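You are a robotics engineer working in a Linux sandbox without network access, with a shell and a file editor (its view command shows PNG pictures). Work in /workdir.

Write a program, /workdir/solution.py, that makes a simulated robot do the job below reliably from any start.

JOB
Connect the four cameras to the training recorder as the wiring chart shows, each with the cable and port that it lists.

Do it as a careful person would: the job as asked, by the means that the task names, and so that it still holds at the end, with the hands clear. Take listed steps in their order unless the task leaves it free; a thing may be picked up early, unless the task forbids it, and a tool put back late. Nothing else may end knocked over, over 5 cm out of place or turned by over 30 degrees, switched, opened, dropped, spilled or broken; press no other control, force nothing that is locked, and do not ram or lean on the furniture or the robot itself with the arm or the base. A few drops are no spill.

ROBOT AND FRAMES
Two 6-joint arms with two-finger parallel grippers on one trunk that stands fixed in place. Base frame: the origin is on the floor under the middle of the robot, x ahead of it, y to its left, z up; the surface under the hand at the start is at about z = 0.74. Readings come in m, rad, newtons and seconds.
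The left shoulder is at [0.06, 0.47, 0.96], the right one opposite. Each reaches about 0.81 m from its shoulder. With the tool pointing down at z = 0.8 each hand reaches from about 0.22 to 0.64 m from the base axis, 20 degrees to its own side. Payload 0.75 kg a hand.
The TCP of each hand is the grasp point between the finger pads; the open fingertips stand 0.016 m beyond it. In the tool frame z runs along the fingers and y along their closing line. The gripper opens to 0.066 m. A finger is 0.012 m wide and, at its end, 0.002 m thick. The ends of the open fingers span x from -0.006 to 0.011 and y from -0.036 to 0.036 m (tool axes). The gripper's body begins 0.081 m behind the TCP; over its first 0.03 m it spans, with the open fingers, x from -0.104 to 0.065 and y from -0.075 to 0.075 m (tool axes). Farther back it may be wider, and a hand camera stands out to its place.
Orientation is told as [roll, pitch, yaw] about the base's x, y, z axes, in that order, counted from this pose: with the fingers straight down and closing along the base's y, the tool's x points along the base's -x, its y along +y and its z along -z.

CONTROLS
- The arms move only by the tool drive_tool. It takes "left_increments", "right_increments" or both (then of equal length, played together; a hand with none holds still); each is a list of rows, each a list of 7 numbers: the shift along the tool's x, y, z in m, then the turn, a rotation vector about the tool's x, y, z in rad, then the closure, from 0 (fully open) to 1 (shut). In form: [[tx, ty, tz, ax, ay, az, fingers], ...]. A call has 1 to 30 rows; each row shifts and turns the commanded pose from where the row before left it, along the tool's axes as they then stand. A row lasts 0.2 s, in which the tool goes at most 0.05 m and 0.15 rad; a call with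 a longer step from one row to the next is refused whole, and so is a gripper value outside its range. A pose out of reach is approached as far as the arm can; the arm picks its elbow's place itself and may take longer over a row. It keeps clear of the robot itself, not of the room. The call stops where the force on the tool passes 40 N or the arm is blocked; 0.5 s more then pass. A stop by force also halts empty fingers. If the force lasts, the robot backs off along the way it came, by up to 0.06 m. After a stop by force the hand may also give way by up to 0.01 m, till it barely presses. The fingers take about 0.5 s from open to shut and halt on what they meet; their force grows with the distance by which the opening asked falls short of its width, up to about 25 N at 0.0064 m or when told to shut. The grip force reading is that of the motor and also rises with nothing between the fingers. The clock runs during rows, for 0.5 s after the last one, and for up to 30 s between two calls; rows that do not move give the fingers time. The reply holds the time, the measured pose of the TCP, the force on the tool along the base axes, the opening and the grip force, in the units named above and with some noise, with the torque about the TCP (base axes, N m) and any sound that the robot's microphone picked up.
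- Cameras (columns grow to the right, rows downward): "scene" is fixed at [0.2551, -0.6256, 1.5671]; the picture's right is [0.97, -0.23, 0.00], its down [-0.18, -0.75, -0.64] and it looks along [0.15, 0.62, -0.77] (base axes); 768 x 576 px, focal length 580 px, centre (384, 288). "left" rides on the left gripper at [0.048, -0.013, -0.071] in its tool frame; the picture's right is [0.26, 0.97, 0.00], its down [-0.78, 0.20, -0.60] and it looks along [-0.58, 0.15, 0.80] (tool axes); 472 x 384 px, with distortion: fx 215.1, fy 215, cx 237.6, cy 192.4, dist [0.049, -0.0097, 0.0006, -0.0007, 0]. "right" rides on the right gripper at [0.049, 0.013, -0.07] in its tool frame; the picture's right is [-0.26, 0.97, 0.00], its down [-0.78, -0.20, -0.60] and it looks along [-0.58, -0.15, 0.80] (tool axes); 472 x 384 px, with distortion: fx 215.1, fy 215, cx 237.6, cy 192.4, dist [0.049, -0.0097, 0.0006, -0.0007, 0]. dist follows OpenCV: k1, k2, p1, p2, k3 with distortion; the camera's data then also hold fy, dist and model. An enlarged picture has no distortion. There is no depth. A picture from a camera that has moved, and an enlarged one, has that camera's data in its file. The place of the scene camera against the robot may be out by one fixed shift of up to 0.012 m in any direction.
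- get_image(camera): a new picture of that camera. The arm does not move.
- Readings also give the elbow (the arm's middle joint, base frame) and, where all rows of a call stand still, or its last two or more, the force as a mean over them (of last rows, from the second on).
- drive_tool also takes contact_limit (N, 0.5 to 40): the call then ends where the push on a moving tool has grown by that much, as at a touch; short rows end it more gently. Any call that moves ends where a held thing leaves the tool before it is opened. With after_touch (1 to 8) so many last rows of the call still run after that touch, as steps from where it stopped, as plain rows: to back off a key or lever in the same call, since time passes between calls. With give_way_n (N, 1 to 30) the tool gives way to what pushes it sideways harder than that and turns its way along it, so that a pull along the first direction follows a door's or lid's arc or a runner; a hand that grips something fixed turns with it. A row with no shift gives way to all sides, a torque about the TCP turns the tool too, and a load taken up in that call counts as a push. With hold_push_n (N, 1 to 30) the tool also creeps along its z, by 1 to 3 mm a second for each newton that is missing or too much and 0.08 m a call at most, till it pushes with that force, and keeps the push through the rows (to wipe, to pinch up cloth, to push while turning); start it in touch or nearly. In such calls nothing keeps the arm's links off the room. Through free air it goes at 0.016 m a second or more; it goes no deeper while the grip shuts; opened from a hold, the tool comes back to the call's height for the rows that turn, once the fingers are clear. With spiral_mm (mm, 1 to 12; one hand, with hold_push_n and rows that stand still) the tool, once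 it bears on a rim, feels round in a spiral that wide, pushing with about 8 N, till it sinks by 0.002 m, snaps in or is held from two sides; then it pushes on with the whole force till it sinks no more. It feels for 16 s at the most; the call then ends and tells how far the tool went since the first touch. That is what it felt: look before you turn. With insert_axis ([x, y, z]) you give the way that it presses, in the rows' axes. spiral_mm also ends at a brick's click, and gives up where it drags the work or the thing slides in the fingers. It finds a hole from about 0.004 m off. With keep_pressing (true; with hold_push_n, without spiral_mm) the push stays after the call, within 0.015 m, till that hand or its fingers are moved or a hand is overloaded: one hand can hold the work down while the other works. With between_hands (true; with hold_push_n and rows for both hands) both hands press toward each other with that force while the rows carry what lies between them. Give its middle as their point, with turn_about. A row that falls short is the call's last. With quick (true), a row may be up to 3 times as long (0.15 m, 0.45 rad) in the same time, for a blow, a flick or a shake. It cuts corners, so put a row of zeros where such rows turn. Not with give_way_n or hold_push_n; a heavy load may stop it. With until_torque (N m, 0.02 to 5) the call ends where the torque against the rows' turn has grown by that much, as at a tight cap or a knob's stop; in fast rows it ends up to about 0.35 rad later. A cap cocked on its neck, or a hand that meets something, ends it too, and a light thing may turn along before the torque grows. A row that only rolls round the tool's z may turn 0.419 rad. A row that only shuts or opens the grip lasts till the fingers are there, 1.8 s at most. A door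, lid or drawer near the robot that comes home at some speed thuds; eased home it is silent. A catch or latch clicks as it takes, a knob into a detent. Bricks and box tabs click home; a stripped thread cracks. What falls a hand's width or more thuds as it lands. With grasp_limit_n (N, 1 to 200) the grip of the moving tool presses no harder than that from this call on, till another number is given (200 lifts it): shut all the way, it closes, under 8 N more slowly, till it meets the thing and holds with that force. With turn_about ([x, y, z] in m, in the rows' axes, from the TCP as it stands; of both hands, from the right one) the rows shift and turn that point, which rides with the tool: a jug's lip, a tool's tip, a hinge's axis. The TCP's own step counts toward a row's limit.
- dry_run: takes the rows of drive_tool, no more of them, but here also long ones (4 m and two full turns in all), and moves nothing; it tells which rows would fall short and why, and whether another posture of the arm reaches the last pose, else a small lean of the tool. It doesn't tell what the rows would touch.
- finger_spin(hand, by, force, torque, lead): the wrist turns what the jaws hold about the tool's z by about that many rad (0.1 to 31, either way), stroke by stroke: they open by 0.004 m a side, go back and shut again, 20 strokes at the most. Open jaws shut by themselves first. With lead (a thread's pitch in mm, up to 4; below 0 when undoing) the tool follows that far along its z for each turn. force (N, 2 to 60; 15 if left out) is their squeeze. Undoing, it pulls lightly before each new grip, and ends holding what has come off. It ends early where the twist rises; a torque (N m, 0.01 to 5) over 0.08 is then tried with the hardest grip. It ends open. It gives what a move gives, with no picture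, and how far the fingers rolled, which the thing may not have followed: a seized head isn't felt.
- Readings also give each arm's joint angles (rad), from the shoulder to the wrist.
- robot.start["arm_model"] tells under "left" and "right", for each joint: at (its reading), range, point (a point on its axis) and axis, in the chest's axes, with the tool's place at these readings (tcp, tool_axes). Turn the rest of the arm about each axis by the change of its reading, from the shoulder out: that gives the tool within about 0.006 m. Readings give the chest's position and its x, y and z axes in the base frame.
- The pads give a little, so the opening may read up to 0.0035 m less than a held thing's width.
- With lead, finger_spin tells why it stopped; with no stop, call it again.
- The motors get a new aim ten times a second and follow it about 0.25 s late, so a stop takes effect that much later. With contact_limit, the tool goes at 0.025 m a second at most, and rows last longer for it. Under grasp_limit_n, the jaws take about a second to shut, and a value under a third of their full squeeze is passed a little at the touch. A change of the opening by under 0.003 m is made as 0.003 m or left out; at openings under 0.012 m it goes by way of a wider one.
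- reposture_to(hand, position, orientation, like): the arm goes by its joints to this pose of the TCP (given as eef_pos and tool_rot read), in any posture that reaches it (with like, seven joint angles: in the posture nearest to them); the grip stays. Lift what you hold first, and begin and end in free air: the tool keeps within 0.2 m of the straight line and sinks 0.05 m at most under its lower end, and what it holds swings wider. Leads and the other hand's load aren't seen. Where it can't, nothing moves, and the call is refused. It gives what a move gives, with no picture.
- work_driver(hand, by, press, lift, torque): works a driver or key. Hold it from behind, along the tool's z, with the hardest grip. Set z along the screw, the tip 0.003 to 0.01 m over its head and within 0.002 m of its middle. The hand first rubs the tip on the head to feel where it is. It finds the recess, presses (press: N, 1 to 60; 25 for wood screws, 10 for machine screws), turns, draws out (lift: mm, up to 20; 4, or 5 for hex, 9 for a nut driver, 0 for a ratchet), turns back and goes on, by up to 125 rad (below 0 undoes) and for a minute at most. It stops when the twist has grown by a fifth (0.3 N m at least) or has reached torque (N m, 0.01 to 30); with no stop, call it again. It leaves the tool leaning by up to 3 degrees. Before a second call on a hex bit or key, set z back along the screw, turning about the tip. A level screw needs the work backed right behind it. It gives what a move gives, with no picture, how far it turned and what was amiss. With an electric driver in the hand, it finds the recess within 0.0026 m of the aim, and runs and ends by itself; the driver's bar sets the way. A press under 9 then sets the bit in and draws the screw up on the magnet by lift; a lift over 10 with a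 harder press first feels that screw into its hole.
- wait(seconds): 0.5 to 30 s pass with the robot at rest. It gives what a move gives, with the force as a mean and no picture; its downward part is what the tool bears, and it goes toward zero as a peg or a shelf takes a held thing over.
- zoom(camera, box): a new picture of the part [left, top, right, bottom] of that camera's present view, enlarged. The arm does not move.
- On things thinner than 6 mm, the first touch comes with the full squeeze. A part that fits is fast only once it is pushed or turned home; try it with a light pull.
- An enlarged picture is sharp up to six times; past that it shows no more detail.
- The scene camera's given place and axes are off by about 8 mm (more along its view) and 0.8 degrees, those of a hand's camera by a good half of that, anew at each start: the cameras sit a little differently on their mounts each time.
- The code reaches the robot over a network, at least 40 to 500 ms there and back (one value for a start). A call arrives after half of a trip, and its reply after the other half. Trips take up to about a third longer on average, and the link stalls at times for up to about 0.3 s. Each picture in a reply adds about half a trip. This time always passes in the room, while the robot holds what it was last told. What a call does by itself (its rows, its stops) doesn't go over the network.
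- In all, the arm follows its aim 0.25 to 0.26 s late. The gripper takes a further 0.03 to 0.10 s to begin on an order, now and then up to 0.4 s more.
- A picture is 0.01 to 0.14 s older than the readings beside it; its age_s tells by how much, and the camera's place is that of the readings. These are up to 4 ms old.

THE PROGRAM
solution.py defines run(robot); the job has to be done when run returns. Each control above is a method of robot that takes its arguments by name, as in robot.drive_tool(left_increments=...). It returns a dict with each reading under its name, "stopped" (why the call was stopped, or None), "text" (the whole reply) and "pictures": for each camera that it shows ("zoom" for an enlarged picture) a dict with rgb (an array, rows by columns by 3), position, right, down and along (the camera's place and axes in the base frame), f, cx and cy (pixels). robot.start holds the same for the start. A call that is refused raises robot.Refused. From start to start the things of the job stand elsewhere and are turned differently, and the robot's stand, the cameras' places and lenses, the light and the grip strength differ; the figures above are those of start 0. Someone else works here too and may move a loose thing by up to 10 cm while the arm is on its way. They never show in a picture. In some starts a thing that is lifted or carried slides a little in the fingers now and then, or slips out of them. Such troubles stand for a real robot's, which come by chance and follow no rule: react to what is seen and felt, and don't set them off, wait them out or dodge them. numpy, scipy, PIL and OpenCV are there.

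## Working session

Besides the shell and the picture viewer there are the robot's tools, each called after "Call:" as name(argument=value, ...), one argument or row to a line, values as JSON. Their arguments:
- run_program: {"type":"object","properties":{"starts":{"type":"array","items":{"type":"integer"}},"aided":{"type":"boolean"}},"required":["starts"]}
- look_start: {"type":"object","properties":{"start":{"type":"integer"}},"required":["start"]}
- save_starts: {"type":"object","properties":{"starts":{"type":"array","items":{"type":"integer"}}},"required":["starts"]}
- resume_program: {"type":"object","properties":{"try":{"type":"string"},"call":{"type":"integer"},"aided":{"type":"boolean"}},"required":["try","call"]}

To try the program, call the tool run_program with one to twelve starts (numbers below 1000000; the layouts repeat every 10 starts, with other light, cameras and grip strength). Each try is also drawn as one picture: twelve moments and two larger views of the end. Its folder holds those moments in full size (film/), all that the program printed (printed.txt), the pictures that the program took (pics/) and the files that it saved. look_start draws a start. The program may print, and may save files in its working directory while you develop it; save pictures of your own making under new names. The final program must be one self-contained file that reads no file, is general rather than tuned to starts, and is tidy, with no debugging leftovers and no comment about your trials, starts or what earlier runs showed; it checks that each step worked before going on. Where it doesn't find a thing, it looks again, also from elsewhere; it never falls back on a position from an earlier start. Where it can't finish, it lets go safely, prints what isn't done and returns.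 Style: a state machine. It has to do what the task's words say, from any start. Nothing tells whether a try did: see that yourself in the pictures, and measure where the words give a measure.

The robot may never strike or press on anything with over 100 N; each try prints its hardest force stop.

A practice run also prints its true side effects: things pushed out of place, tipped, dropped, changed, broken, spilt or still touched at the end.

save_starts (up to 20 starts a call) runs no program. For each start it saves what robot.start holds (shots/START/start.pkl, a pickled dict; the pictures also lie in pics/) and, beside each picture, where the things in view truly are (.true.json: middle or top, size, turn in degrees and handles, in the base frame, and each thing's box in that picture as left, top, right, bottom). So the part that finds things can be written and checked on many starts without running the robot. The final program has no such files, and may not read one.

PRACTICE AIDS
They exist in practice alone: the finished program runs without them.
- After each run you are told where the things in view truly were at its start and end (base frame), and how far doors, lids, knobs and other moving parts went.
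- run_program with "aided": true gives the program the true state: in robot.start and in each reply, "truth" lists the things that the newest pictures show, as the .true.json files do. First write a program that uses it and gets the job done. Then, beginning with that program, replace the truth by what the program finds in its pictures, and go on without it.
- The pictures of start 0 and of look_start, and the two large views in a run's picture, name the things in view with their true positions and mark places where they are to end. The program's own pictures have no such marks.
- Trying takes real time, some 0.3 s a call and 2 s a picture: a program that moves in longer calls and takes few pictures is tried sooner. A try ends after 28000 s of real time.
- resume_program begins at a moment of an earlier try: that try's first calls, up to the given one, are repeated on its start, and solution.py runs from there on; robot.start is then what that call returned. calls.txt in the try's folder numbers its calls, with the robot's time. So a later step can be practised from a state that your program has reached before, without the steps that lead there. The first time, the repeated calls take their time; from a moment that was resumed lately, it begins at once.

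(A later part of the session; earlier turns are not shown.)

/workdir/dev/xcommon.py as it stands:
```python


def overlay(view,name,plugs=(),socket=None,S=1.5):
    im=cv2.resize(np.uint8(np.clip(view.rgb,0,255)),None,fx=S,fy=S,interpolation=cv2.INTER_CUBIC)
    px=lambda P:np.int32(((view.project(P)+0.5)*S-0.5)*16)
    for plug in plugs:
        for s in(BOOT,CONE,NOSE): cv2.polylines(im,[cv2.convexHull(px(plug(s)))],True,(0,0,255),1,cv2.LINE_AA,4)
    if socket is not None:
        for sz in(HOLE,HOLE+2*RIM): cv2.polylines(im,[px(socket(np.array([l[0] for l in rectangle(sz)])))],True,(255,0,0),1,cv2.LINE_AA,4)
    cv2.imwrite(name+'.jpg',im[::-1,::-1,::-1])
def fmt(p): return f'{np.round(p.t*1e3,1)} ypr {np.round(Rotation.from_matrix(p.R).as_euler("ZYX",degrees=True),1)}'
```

```bash
cd /workdir && wc -l src/*.py && ls runs | tail -12 && cat dev/build.sh dev/cap.py dev/res.py | head -80
```

```text
   91 src/10_geometry.py
  232 src/20_arm.py
  146 src/30_vision.py
  344 src/40_models.py
  221 src/50_hand.py
  251 src/55_plan.py
  527 src/60_job.py
 1812 total
033_start102
034_start104
035_start104
036_start104
037_start106
037_start107
037_start108
037_start109
038_start111
038_start114
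038_start118
038_start119
#!/bin/bash
# usage: build.sh [extra-files...]   (RESUME="('022_start0',120)" in the environment to resume)
cd /workdir; cat src/[1-6]*.py dev/xcommon.py "$@" dev/logwrap.py > solution.py
[ -n "$RESUME" ] && echo "RESUME=$RESUME" >> solution.py
python3 -m py_compile solution.py
python3 dev/undef.py
TIME_CAP=1300
def resumed(job):
    for c in job.cables: c.laid=[]; c.tried=[]; c.side=getattr(c,"side",0); c.roll=getattr(c,"roll",0.0)
    for s in job.sockets: s.setbacks={'left':0,'right':0}
    job.picks_left=40
    global TIME_CAP
    TIME_CAP=job.hand.readings['time_s']+MORE
    return job.survey
MORE=150
```

```bash
cd /workdir && cat src/60_job.py
```

```text
# ---------------------------------------------------------------- the job

CABLE_COUNT = 4
MOST_PICKS = 60
CARRY_Z = TABLE_Z + 0.085
LIGHT_PINCH = 3
LOOKOUTS = ((0.49, 0.3), (0.49, 0.04), (0.49, -0.3), (0.49, -0.1), (0.52, 0.2), (0.53, 0.37),
            (0.52, -0.2), (0.53, -0.37), (0.55, 0.01))
WAGGING = (0.02, 0.045, 0, -0.045, -0.02, 0.02, 0.045, 0, -0.045, 0)


class Job:
    """The state machine: each state is a method that returns the next one, or None at the end."""

    def __init__(self, robot):
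        readings = dict(robot.start)
        self.hands = [Hand(robot, side, readings) for side in ('left', 'right')]
        self.hand = self.hands[0]
        self.cables, self.sockets, self.sights, self.views = [], [], [], []
        self.lookouts = list(LOOKOUTS)
        self.pick = self.held = self.target = None
        self.picks_left, self.tries_left, self.face_depth = MOST_PICKS, 0, 0.0

    def run(self):
        state = self.calibrate
        while state:
            checkpoint(self, state)  #D
            state = state()

    # ------------------------------------------------------------ helpers

    def park(self, hand):
        return hand.go(tool_pose([0.27, 0.4 * hand.sign, 1.08]))

    def use(self, hand):
        if hand is not self.hand:
            self.park(self.hand)
        self.hand = hand
        return hand

    def plan(self, sightings, sockets=None):
        return [pick for sighting in sightings
                for pick in plan_picks(sighting, sockets or sighting.cable.open_sockets, self.hands, self.views)]

    @property
    def devices(self):
        return [box for socket in self.sockets if socket.pose for box in socket.boxes]

    def note_sockets(self, view, seen, shift, angle):
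        """Add what a picture shows of the sockets, to within so much (m, rad), to what is known."""
        for socket, pose in seen.items():
            socket.pose = socket.pose or pose
            self.sights.append(Sight(self.hand, view, socket, pose, shift, angle))
        if seen:
            reconcile(self.hands, self.sights)
        self.note_obstacles()

    def note_obstacles(self):
        for hand in self.hands:
            hand.obstacles = [STAND] + self.devices

    @property
    def tip(self):
        """The held plug's tip in the socket's frame: depth, aside and up, in mm."""
        return (self.target.inverse @ self.hand.pose @ self.held)(NOSE_TIP) / MM

    def aimed(self, depth, aside, up):
        """The tool's pose that puts the tip there."""
        return at_socket(self.target, self.held, depth * MM, aside * MM, up * MM)

    def push(self, poses, inward, upward=0.0):
        """Follow the poses with the tip pushing (N); False if the arm was stopped."""
        return self.hand.follow(poses, self.target.R @ [inward, 0, upward], self.held(NOSE_TIP), 0) is not None

    def shove(self, way, limit, done):
        """Wag the plug inward (way 1) or outward (-1) until done(), with more force, up to limit(), where it stalls."""
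        force = 5
        for _ in range(20):
            if done() or force > limit():
                break
            depth, aside, up = self.tip
            self.push([self.aimed(depth + way * 0.45 * (k + 1), aside, up) @ Pose(R=turn(Z * wag * 0.6))
                       for k, wag in enumerate(WAGGING[:5] + (0,))], way * force)
            dbg('shove', way * force, np.round(self.tip, 1), np.round(self.target.step_to(self.hand.pose @ self.held)[3:] / DEG, 1), self.hand.readings[self.hand.side + '_ft_force'])  #D
            force += 1 if way * (self.tip[0] - depth) > 1.6 else 4
        self.hand.relax()
        return done()

    def well_held(self):
        """Whether the fingers hold the boot squarely by its sides, so that it can be plugged in."""
        offset = self.pick.grip.held.step_to(self.held)
        return (abs(self.hand.width - BOOT_WIDTH + MM) < 1.3 * MM and abs(offset[3]) < 5 * DEG and offset[2] > -4 * MM
                and self.pick.grip.tilt == self.pick.final.tilt and insertion_cost(self.hand, self.pick.socket, self.held) < np.inf)

    def fit_held(self, view, least_share, wide=False):
        """Measure how the plug sits between the fingers; True if it shows there."""
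        model = plug_model(self.pick.cable, view.near_finger)
        starts = [np.zeros(6)]
        if wide:
            starts += [np.r_[x * MM, 0, z * MM, 0, pitch, 0] for x, z, pitch in lattice([-5, 0, 5], [0, -4], [-0.25, 0, 0.25, 0.5])]
            starts += [np.r_[0, 0, 0, roll, 0, 0] for roll in (-0.75, -0.4, 0.4, 0.75, 1.57)]
            starts += [self.held.step_to(self.pick.grip.tool.inverse)]
        fit = max((fit_edges(view, model, view.tool @ self.held.nudged(start), [3 * MM] * 3 + [0.08, 0.15, 0.08],
                             (14, 10, 7, 5, 3, 2, 2)) for start in starts), key=lambda fit: fit.count)
        dbg('held', fit.count, round(fit.share, 2), fmt(self.pick.grip.held.inverse @ view.tool.inverse @ fit.pose), 'w', self.hand.width)  #D
        shot(view, 'held', fit.pose)  #D
        if fit.share < 0.7 and not wide:
            return self.fit_held(view, least_share, True)
        if fit.share < least_share or fit.count < 40:
            return False
        self.held = view.tool.inverse @ fit.pose
        return True

    def fit_lying(self, shift, span):
        """Measure the plug below the hand; the picture, or None if it does not show."""
        pick = self.pick
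        view = self.hand.look(pick.plug(BOOT_MIDDLE), 2.8)
        fit = fit_plug(view, pick.cable, pick.plug, shift, span)
        dbg('lying', fit.count, round(fit.share, 2), fmt(fit.pose))  #D
        shot(view, 'lying', fit.pose)  #D
        if fit.share < 0.35:
            return None
        pick.cable.roll = roll_of(fit.pose)
        flat = level(fit.pose(BOOT_MIDDLE) - Z * on_edge(pick.cable.roll), fit.pose.heading) @ Pose(-BOOT_MIDDLE)
        pick.plug = flat @ pitched(np.clip(-fit.pose.R[2, 0], -0.3, 0.3))
        if not can_take(self.hand, pick.plug, pick.grip):
            pick.plug = flat
        return view

    def open_gently(self):
        """Open the fingers in small steps, so that they push no other cable aside, and raise them."""
        if self.hand.width < 0.022:
            self.hand.open_to(0.018)
            self.hand.open_to(0.024)
        self.hand.glide(self.hand.pose.shifted(Z * 0.02))

    def set_down(self, places, takers):
        """Bring the plug down, as upright as the hand can, at the first of the places that suits one of the takers.
        Gives the place, and whether it got there."""
        hand = self.hand
        roll = 0 if self.pick.tail else self.pick.grip.held.step_to(self.held)[3]
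        mended = np.clip(roll, -35 * DEG, 35 * DEG)
        held = self.held @ rolled(mended - roll)
        place = next((place for place in places if can_leave(hand, held, place, takers)), self.pick.plug)
        say('lay down', 'back' if place is self.pick.plug else '', fmt(place))  #D
        tool = (place @ held.inverse).shifted(Z * (MM + 8 * MM * abs(mended)))
        return place, hand.go(tool.shifted(Z * 0.02), CARRY_Z - 0.02) and hand.glide(tool, 6 * MM)

    # ------------------------------------------------------------ getting to know the place

    def calibrate(self):
        self.park(self.hands[1])
        for hand in self.hands:
            self.use(hand).open_to(FULL_OPENING)
            for x, y, z in ((0.33, 0.12, 0.93), (0.3, 0.25, 0.88), (0.33, 0.04, 0.88), (0.3, 0.4, 0.9)):
                if hand.go(tool_pose([x, y * hand.sign, z], 0, -12 * DEG)) and hand.calibrate():
                    break
            dbg('calibrated', hand.side, fmt(hand.offset), hand.white)  #D
        return self.read_chart

    def read_chart(self):
        """Both hands look at the chart; its level bars also tell how each is twisted."""
        rows = []
        for hand in self.hands[::-1]:
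            self.use(hand)
            for y, z in ((0, 0.995), (0, 0.95), (0, 1.05), (0.1, 1.0), (-0.1, 1.0), (0, 0.9), (0, 1.12)):
                if not hand.go(hand.vantage(np.array([0.7, y, z]), 0.48, 88 * DEG)):
                    continue
                seen, slants = chart_rows(hand.look(np.array([0.7, y, z - 0.04]), 1.5))
                rows += [row for row in seen if all(abs(wrap(row[1] - known[1])) > 10 * DEG for known in rows)]
                dbg('chart', hand.side, np.array([row[1] for row in seen]) / DEG, np.array(slants) / DEG)  #D
                if len(slants) > 1:
                    tool, J = hand.chain.forward(hand.joints)
                    hand.bias[5] -= np.median(slants) * (J[3:, 5] @ tool.R[:, 2])
                    if len(rows) >= CABLE_COUNT:
                        break
        self.cables = [Cable(row, [other[1] for other in rows]) for row in rows]
        self.sockets = [socket for cable in self.cables for socket in cable.sockets]
        return self.find_devices if len(rows) > 1 else self.finish

    def find_devices(self):
        """Look along the bench until every socket has shown."""
        while self.lookouts and not all(socket.pose for socket in self.sockets):
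            point = np.array([*self.lookouts.pop(0), SOCKET_Z + 0.01])
            hand = self.use(self.hands[int(point[1] < 0)])
            if not hand.go(hand.vantage(point, 0.34, 57 * DEG)):
                continue
            for aside in (Y * 0.08, -Y * 0.08):
                view = hand.look(point + aside, 2.4)
                faces = [Pose(point + aside + X * depth) for depth in (-0.05, 0, 0.05)]
                seen = identify_sockets(view, self.sockets, faces, (0.16, 0.05))
                dbg('far', point[1], [socket.name for socket in seen])  #D
                self.note_sockets(view, seen, 12 * MM, 4 * DEG)
        return self.measure_sockets

    def measure_sockets(self):
        """Each hand looks closely, from two sides, at the cameras' sockets and the recorder's ports on its side."""
        wanted = [socket for socket in self.sockets if socket.pose and not socket.measured]
        for hand in self.hands[::-1]:
            looked = set()
            for socket in sorted(wanted, key=lambda s: -s.pose.t[1] * hand.sign):
                for wish in (20, -20) if socket.pose.t[1] * hand.sign > -0.1 else ():
                    for pose in islice(hand.close_vantages(socket.pose.t, wish * hand.sign), 0, 9, 3):
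                        if (socket, wish) in looked or not self.use(hand).go(pose):
                            continue
                        view = hand.look(socket.pose(Z * (-0.008 if socket.framed else 0.012)), 2.3)
                        seen = identify_sockets(view, self.sockets, [socket.pose], (0.06, 0.035))
                        dbg('near', hand.side, [(s.name, fmt(p)) for s, p in seen.items()])  #D
                        self.note_sockets(view, seen, 0.7 * MM, 0.6 * DEG)
                        for other in seen:
                            other.measured = True
                            looked.add((other, wish))
        dbg('sockets', [(s.name, fmt(s.pose)) for s in self.sockets if s.pose])  #D
        for socket in self.sockets:
            socket.pose = socket.pose if socket.measured else None
        self.sights = [sight for sight in self.sights if sight.socket.measured]
        return self.find_devices if self.lookouts and not all(s.measured for s in self.sockets) else self.survey

    # ------------------------------------------------------------ fetching a plug

    def survey(self):
        """Look over the bench and choose the next plug. The cables near the bench's front edge go first,
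        before others can drag them over it."""
        cables = [cable for cable in self.cables if cable.open_sockets]
        if self.hand.readings['time_s'] > globals().get('TIME_CAP', 1400): return self.finish  #D
        if not cables or self.picks_left <= 0:
            return self.inspect
        self.picks_left -= 1
        self.note_obstacles()
        middle = np.mean([socket.pose.t[0] for socket in self.sockets if socket.pose]) - 0.17
        wanted, own = [cable for cable in cables if cable.begun] or cables, self.hand.sign
        self.views, picks = [], []
        for x, y in ((0, 0.11), (0, -0.11), (-0.1, 0), (0.08, 0), (0, 0.34), (-0.1, 0.25), (0, 0.55),
                     (0, -0.34), (-0.1, -0.25), (0, -0.55)):
            point = np.array([middle + x, y * own, TABLE_Z])
            hand = self.use(self.hands[int(point[1] < 0)] if abs(y) > 0.2 else self.hand)
            lean = np.arctan2(max(0.08 - point[1] * hand.sign, -0.02), 0.4)
            hand.open_to(FULL_OPENING, 0)
            if not hand.go(hand.vantage(point - Y * hand.sign * 0.05, 0.42, 10 * DEG, 0, lean + 7 * DEG)):
                continue
            self.views.append(hand.look(point + X * 0.03, 2.0))
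            sightings = [plug for cable in cables for plug in loose_plugs(self.views, cable, self.devices)]
            dbg('survey', hand.side, x, y * own, [(s.cable.name, round(s.doubt, 1), *np.round(s.pose.t[:2], 3), round(s.pose.heading / DEG)) for s in sightings])  #D
            shot(self.views[-1], 'survey', *[s.pose for s in sightings])  #D
            picks += self.plan(sightings)
            if len(self.views) > 1 and any(pick.cable in wanted and pick.doubt < 4 for pick in picks):
                break
        else:
            picks += self.plan([end for cable in wanted for view in self.views for end in hidden_ends(view, cable)])
            dbg('hidden', sorted({(p.cable.name, *np.round(p.origin[:2], 2)) for p in picks}))  #D
        if not picks:
            self.picks_left -= 10
            return self.inspect
        self.pick = min(picks, key=lambda pick: pick.cost)
        self.tries_left = 3
        return self.tug if self.pick.tail else self.approach

    def approach(self):
        """Hover over the plug, and plan again from the closer view."""
        pick, hand = self.pick, self.use(self.pick.hand)
        say('pick', pick.socket.name, hand.side, pick.grip.name, f'direct{pick.final.tilt}' if pick.final else f'relay{pick.tail}', np.round(pick.plug.t[:2], 3), round(pick.plug.heading / DEG), round(pick.cost, 1))  #D
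        hand.open_to(FULL_OPENING, 0)
        if not hand.go(pick.hover):
            return self.let_go
        view = hand.look(pick.plug(BOOT_MIDDLE), 1.7)
        self.views.append(view)
        sightings = sorted(loose_plugs(self.views, pick.cable, self.devices, pick.plug),
                           key=lambda sighting: np.linalg.norm(sighting.pose.t - pick.plug.t))[:1]
        shot(view, 'hover', *[s.pose for s in sightings])  #D
        dbg('hover', [(round(s.doubt, 1), 'roll', round(s.roll / DEG)) for s in sightings])  #D
        pick.cable.roll = sightings[0].roll if sightings else 0.0
        picks = self.plan(sightings, [pick.socket])
        if not picks:
            pick.tail = None
            return self.let_go
        self.pick = min(picks, key=lambda other: other.cost + 1.5 * (other.hand is not hand))
        self.tries_left -= 1
        shift, angle = pick.hover.distance(self.pick.hover)
        if self.pick.tail:
            return self.tug
        if self.pick.hand is not hand or ((angle > 0.7 or shift > 0.08) and self.tries_left > 0):
            return self.approach if self.tries_left >= 0 else self.let_go
        return self.grasp

    def tug(self):
        """Pinch the cable behind a plug that cannot be taken itself, and draw the plug out along it.
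        The pinch is so light that a cable that is fast somewhere slides through it."""
        pick, hand = self.pick, self.use(self.pick.hand)
        say('tug', pick.socket.name, hand.side, pick.tail, pick.grip.name, np.round(pick.plug.t[:2], 3), fmt(pick.spot), round(pick.cost, 1))  #D
        spot, grip = pick.spot @ Pose(BOOT_MIDDLE), Pose(-BOOT_MIDDLE) @ pick.grip.placed(0.02)
        for height, reach in ((0.05, 0.015), (0.018, 0.007)):
            hand.open_to(0.02 if height < 0.03 else FULL_OPENING, 0)
            if not hand.go((spot @ grip).shifted(Z * height)):
                return self.let_go
            view = hand.look(spot.t, 2.4)
            spot = find_cable(view, pick.cable, spot, reach)
            shot(view, 'tug', *[spot @ Pose(-BOOT_MIDDLE)] if spot else [])  #D
            if spot is None:
                return self.let_go
        tool = spot @ grip
        hand.place(tool.shifted(Z * 0.011), 1.5 * MM, 2)
        hand.place(tool.shifted(-Z * 2 * MM), 2 * MM, 2)
        hand.pinch()
        dbg('tug width', hand.width, hand.readings[hand.side + '_grip_force'], np.round(hand.pose.step_to(tool) * 1e3, 1))  #D
        if not 1.5 * MM < hand.width < 9 * MM:
            return self.let_go
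        pick.cable.begun = True
        self.held = tool.inverse @ spot @ Pose(X * pick.tail * 0.01 - CONE_END)
        hand.glide(tool.shifted(Z * 6 * MM))
        hand.pinch(LIGHT_PINCH)
        way = [tool.shifted(Z * 0.008 - spot.R[:, 0] * back) for back in np.arange(0, 0.081, 0.01)]
        hand.move(list(takewhile(hand.can, way)) or way[:1])
        pick.plug = level((hand.pose @ self.held).t, spot.heading)
        return self.lay_down

    def grasp(self):
        """Come down on the plug in steps, measuring it anew, and pinch it."""
        pick, hand, grip = self.pick, self.hand, self.pick.grip
        dbg('grasp', pick.socket.name, grip.name, fmt(pick.plug))  #D
        if not hand.go(backed(pick.plug @ grip.tool, 0.045)):
            return self.let_go
        view = self.fit_lying(0.015, 12)
        if view is None:
            return self.let_go
        covered, opening, back = grip.fitted(view, other_things(view, pick.cable, pick.plug), pick.plug)
        tool = grip.placed(opening, back, pick.cable.roll)
        dbg('opening', opening, back, covered)  #D
        hand.open_to(opening, 0)
        if not hand.glide((pick.plug @ tool).shifted(Z * 0.014)) or self.fit_lying(5 * MM, 4) is None:
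            return self.let_go
        hand.place((pick.plug @ tool).shifted(Z * 0.011), 1.5 * MM, 2)
        hand.place(pick.plug @ tool, 1.5 * MM, 2)
        dbg('down', np.round(hand.pose.step_to(pick.plug @ tool) * 1e3, 1))  #D
        if hand.pose.distance(pick.plug @ tool)[0] > 4 * MM:
            hand.relax()
            hand.open_to(grip.span + 2 * MM)
            hand.place(pick.plug @ tool, 1.5 * MM, 2)
            hand.relax()
            dbg('down again', np.round(hand.pose.step_to(pick.plug @ tool) * 1e3, 1))  #D
        if grip.roll:
            hand.follow([pick.plug @ grip.placed(BOOT_WIDTH - 3 * MM, back, pick.cable.roll)], -Z * 3, rest=0)
        hand.pinch()
        self.held = grip.held @ Pose(X * back) @ rolled(np.round((pick.cable.roll - grip.roll) / (90 * DEG)) * 90 * DEG)
        return self.lift

    def lift(self):
        """Raise the plug, out from under the stand first, and see how it is held."""
        hand = self.hand
        dbg('width', hand.width)  #D
        if hand.width < 7 * MM:
            return self.let_go
        self.pick.cable.begun = True
        out = X * max(0, STAND_X + 0.03 - (hand.pose @ self.held)(NOSE_TIP)[0])
        hand.move([hand.pose.shifted(out * share + Z * up) for share, up in ((0.5, 0.006), (1, 0.012), (1, 0.025))])
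        seen = self.fit_held(hand.look((hand.pose @ self.held)(-X * 8 * MM), 4), 0.45)
        self.tries_left = 4
        if not self.pick.final:
            return self.lay_down
        return self.carry if seen and self.well_held() else self.regrip

    def regrip(self):
        """Set the plug down and take it anew. One that a twisted cable would roll over stays lightly pinched
        and pressed on the bench while the fingers slide over it."""
        pick, hand = self.pick, self.hand
        pick.regrips_left -= 1
        if pick.regrips_left < 0 or hand.width < BOOT_HEIGHT or abs(pick.grip.held.step_to(self.held)[3]) > 60 * DEG:
            return self.lay_down
        say('regrip')  #D
        place, reached = self.set_down(nearby_places(pick, self.views), [(hand, pick.final)])
        if not reached:
            return self.let_go
        pick.plug, pick.grip = level(np.r_[(hand.pose @ self.held).t[:2], LYING_Z], place.heading), pick.final
        if abs(pick.cable.roll) < 22 * DEG:
            self.open_gently()
            hand.open_to(FULL_OPENING, 0)
            return self.grasp
        hand.pinch(LIGHT_PINCH)
        hand.follow(hand.pose.line_to((pick.plug @ pick.grip.tool).shifted(-Z * MM), 2 * MM, 0.06), -Z * 6, rest=2)
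        dbg('slid', np.round(hand.pose.step_to(pick.plug @ pick.grip.tool) / np.repeat([MM, DEG], 3), 1), hand.width)  #D
        hand.relax()
        hand.pinch()
        self.held = pick.grip.held
        return self.lift

    def lay_down(self):
        """Put the plug where it is easier to take, for this hand or the other."""
        place, _ = self.set_down(resting_places(self.pick, self.views), next_takers(self.pick, self.hands))
        self.pick.cable.laid.append(place.t)
        return self.let_go

    def give_up(self):
        """This hand does not get the plug in as it holds it now."""
        say('give up')  #D
        self.pick.socket.setbacks[self.hand.side] += 1
        return self.lay_down

    def let_go(self):
        """Leave the plug; a way that has left it where it was will not be the first choice again."""
        hand = self.hand
        say('let go')  #D
        self.pick.cable.tried.append((self.pick.origin, self.pick.tail))
        self.open_gently()
        hand.glide(backed(hand.pose, 0.03), 0.02)
        return self.survey

    # ------------------------------------------------------------ plugging in

    def carry(self):
        hand = self.hand
        self.target = self.pick.socket.pose
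        if hand.go(at_socket(self.target, self.held, -0.04, 0, 0.01), CARRY_Z):
            return self.align
        return self.give_up

    def align(self):
        """Close in on the socket, low and a little to its side so that the camera sees both it and the plug."""
        hand, socket = self.hand, self.pick.socket
        self.tries_left -= 1
        for gap, aside in ((26, 6), (11, 4)):
            if not hand.glide(self.aimed(-gap, -aside * hand.sign, -3)):
                return self.give_up
            view = hand.look(((hand.pose @ self.held).t + self.target.t) / 2, 3.4)
            if hand.width < 7 * MM:
                return self.let_go
            if gap > 20 and not self.fit_held(view, 0.55):
                return self.give_up
            if gap > 20 and not self.well_held():
                return self.regrip
            plug = view.tool @ self.held
            hidden = view.fingers | grow(view.mask(plug(NOSE), plug(BOOT)) | view.coloured & (view.saturation > 0.3), 3)
            places = match_sockets(view, self.target, socket.framed, hidden, [(gap / 2 + 2) * MM] * 2)
            fit = fit_edges(view, socket_model(socket.framed, hidden), places[0][1],
                            [8 * MM] * 3 + [0.015] * 3, (6, 4, 3, 2)) if places else Fit(self.target)
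            dbg('socket', places and round(places[0][0], 2), fit.count, round(fit.share, 2), fmt(fit.pose), 'tip', np.round((fit.pose.inverse @ plug)(NOSE_TIP) * 1e3, 1))  #D
            shot(view, 'align', plug, socket=fit.pose)  #D
            if fit.share > 0.6:
                self.note_sockets(view, {socket: fit.pose}, 0.4 * MM, 10 * DEG)
                self.target = Pose(self.sights[-1].pose.t, socket.pose.R)
            elif gap > 20:
                return self.align if self.tries_left > 0 else self.give_up
        return self.enter

    def enter(self):
        """Touch the face just above the socket, and wag the tip down over it until it slips in."""
        hand = self.hand
        hand.heard, self.face_depth = '', 0.0
        hand.move([self.aimed(-8, 0, 6.5), self.aimed(-5.5, 0, 5.5), self.aimed(-3, 0, 4.5)])
        trace = [self.tip]  #D
        if hand.follow([self.aimed(-0.5, 0, 4), self.aimed(1.2, 0, 3.5)], rest=0) is None:
            return self.withdraw
        trace += [self.tip]  #D
        self.push([self.aimed(1.2, 0, 3.5)], 2.5)
        trace += [self.tip]  #D
        self.face_depth = np.clip(self.tip[0], -1.5, 2.8)
        for goal in (-0.3, -0.3, -1.3, 1.2):
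            depth, aside, up = self.tip
            if depth > self.face_depth + (1.8 if up < 2.5 else 4):
                break
            self.push([self.aimed(self.face_depth + 1.2 * share, aside * (1 - share), up + (goal - up) * share)
                       @ Pose(R=turn(Z * wag)) for share, wag in zip(np.linspace(0.1, 1, 10), WAGGING)],
                      2.5, np.clip(goal - up, -0.5, 0.5))
            trace += [self.tip]  #D
        dbg('enter', *np.round(trace, 1))  #D
        return self.seat

    def seat(self):
        """Push straight on until the latch is heard; hard only where the plug is well in."""
        home = self.shove(1, lambda: np.clip(3 * (self.tip[0] - self.face_depth), 8, 30) * (self.tip[0] < 24),
                          lambda: 'snap' in self.hand.heard or 'click' in self.hand.heard)
        if home:
            depth, aside, up = self.tip
            self.push([self.aimed(depth + step, aside, up) for step in (1, 2)], 8)
            dbg('pressed', np.round(self.tip, 1))  #D
            self.hand.relax()
        return self.release if home else self.withdraw

    def withdraw(self):
        """Draw the plug back for another try."""
        hand = self.hand
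        say('not home', np.round(self.tip, 1))  #D
        shot(hand.look(self.target.t, 4), 'stuck', hand.pose @ self.held, socket=self.target)  #D
        if not self.shove(-1, lambda: 30, lambda: self.tip[0] < self.face_depth + 2):
            self.tries_left -= 1
            return self.seat if self.tries_left > 0 else self.let_go
        hand.follow(hand.pose.line_to(self.aimed(-12, *self.tip[1:]), 4 * MM, 0.1))
        return self.align if self.tries_left > 0 else self.give_up

    def release(self):
        hand, socket = self.hand, self.pick.socket
        say('home', socket.name, np.round(self.tip, 1), 'face', round(self.face_depth, 1))  #D
        socket.filled, socket.cable.laid, socket.cable.roll = True, [], 0.0
        hand.open_to(0.024)
        hand.follow(hand.pose.line_to(backed(hand.pose, 0.03), 0.01, 0.1) + [backed(hand.pose, 0.05), backed(hand.pose, 0.07)])
        return self.survey

    # ------------------------------------------------------------ ending

    def inspect(self):
        """See that every plug is still in its socket."""
        unchecked = [socket for socket in self.sockets if socket.filled]
        for socket in sorted(unchecked, key=lambda s: -s.pose.t[1] * self.hand.sign):
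            hand = self.hands[int(socket.pose.t[1] < 0)]
            for pose in islice(hand.close_vantages(socket.pose.t), 0, 12, 3):
                if socket in unchecked and self.use(hand).go(pose):
                    hand.open_to(FULL_OPENING)
                    view = hand.look(socket.pose(BOOT_MIDDLE), 2.0)
                    shot(view, 'inspect', socket.pose)  #D
                    unchecked = [other for other in unchecked if not shows_plug(view, other)]
        for socket in unchecked:
            say('unplugged', socket.name)  #D
            socket.filled = False
        return self.survey if any(cable.open_sockets for cable in self.cables) and self.picks_left > 0 else self.finish

    def finish(self):
        for hand in self.hands:
            self.park(hand)
        if len(self.cables) < CABLE_COUNT:
            print(f'Not done: only {len(self.cables)} rows of the chart could be read.')
        for socket in self.sockets:
            if not socket.filled:
                print(f'Not done: {socket.name} is not connected.')


def run(robot):
    Job(robot).run()
```

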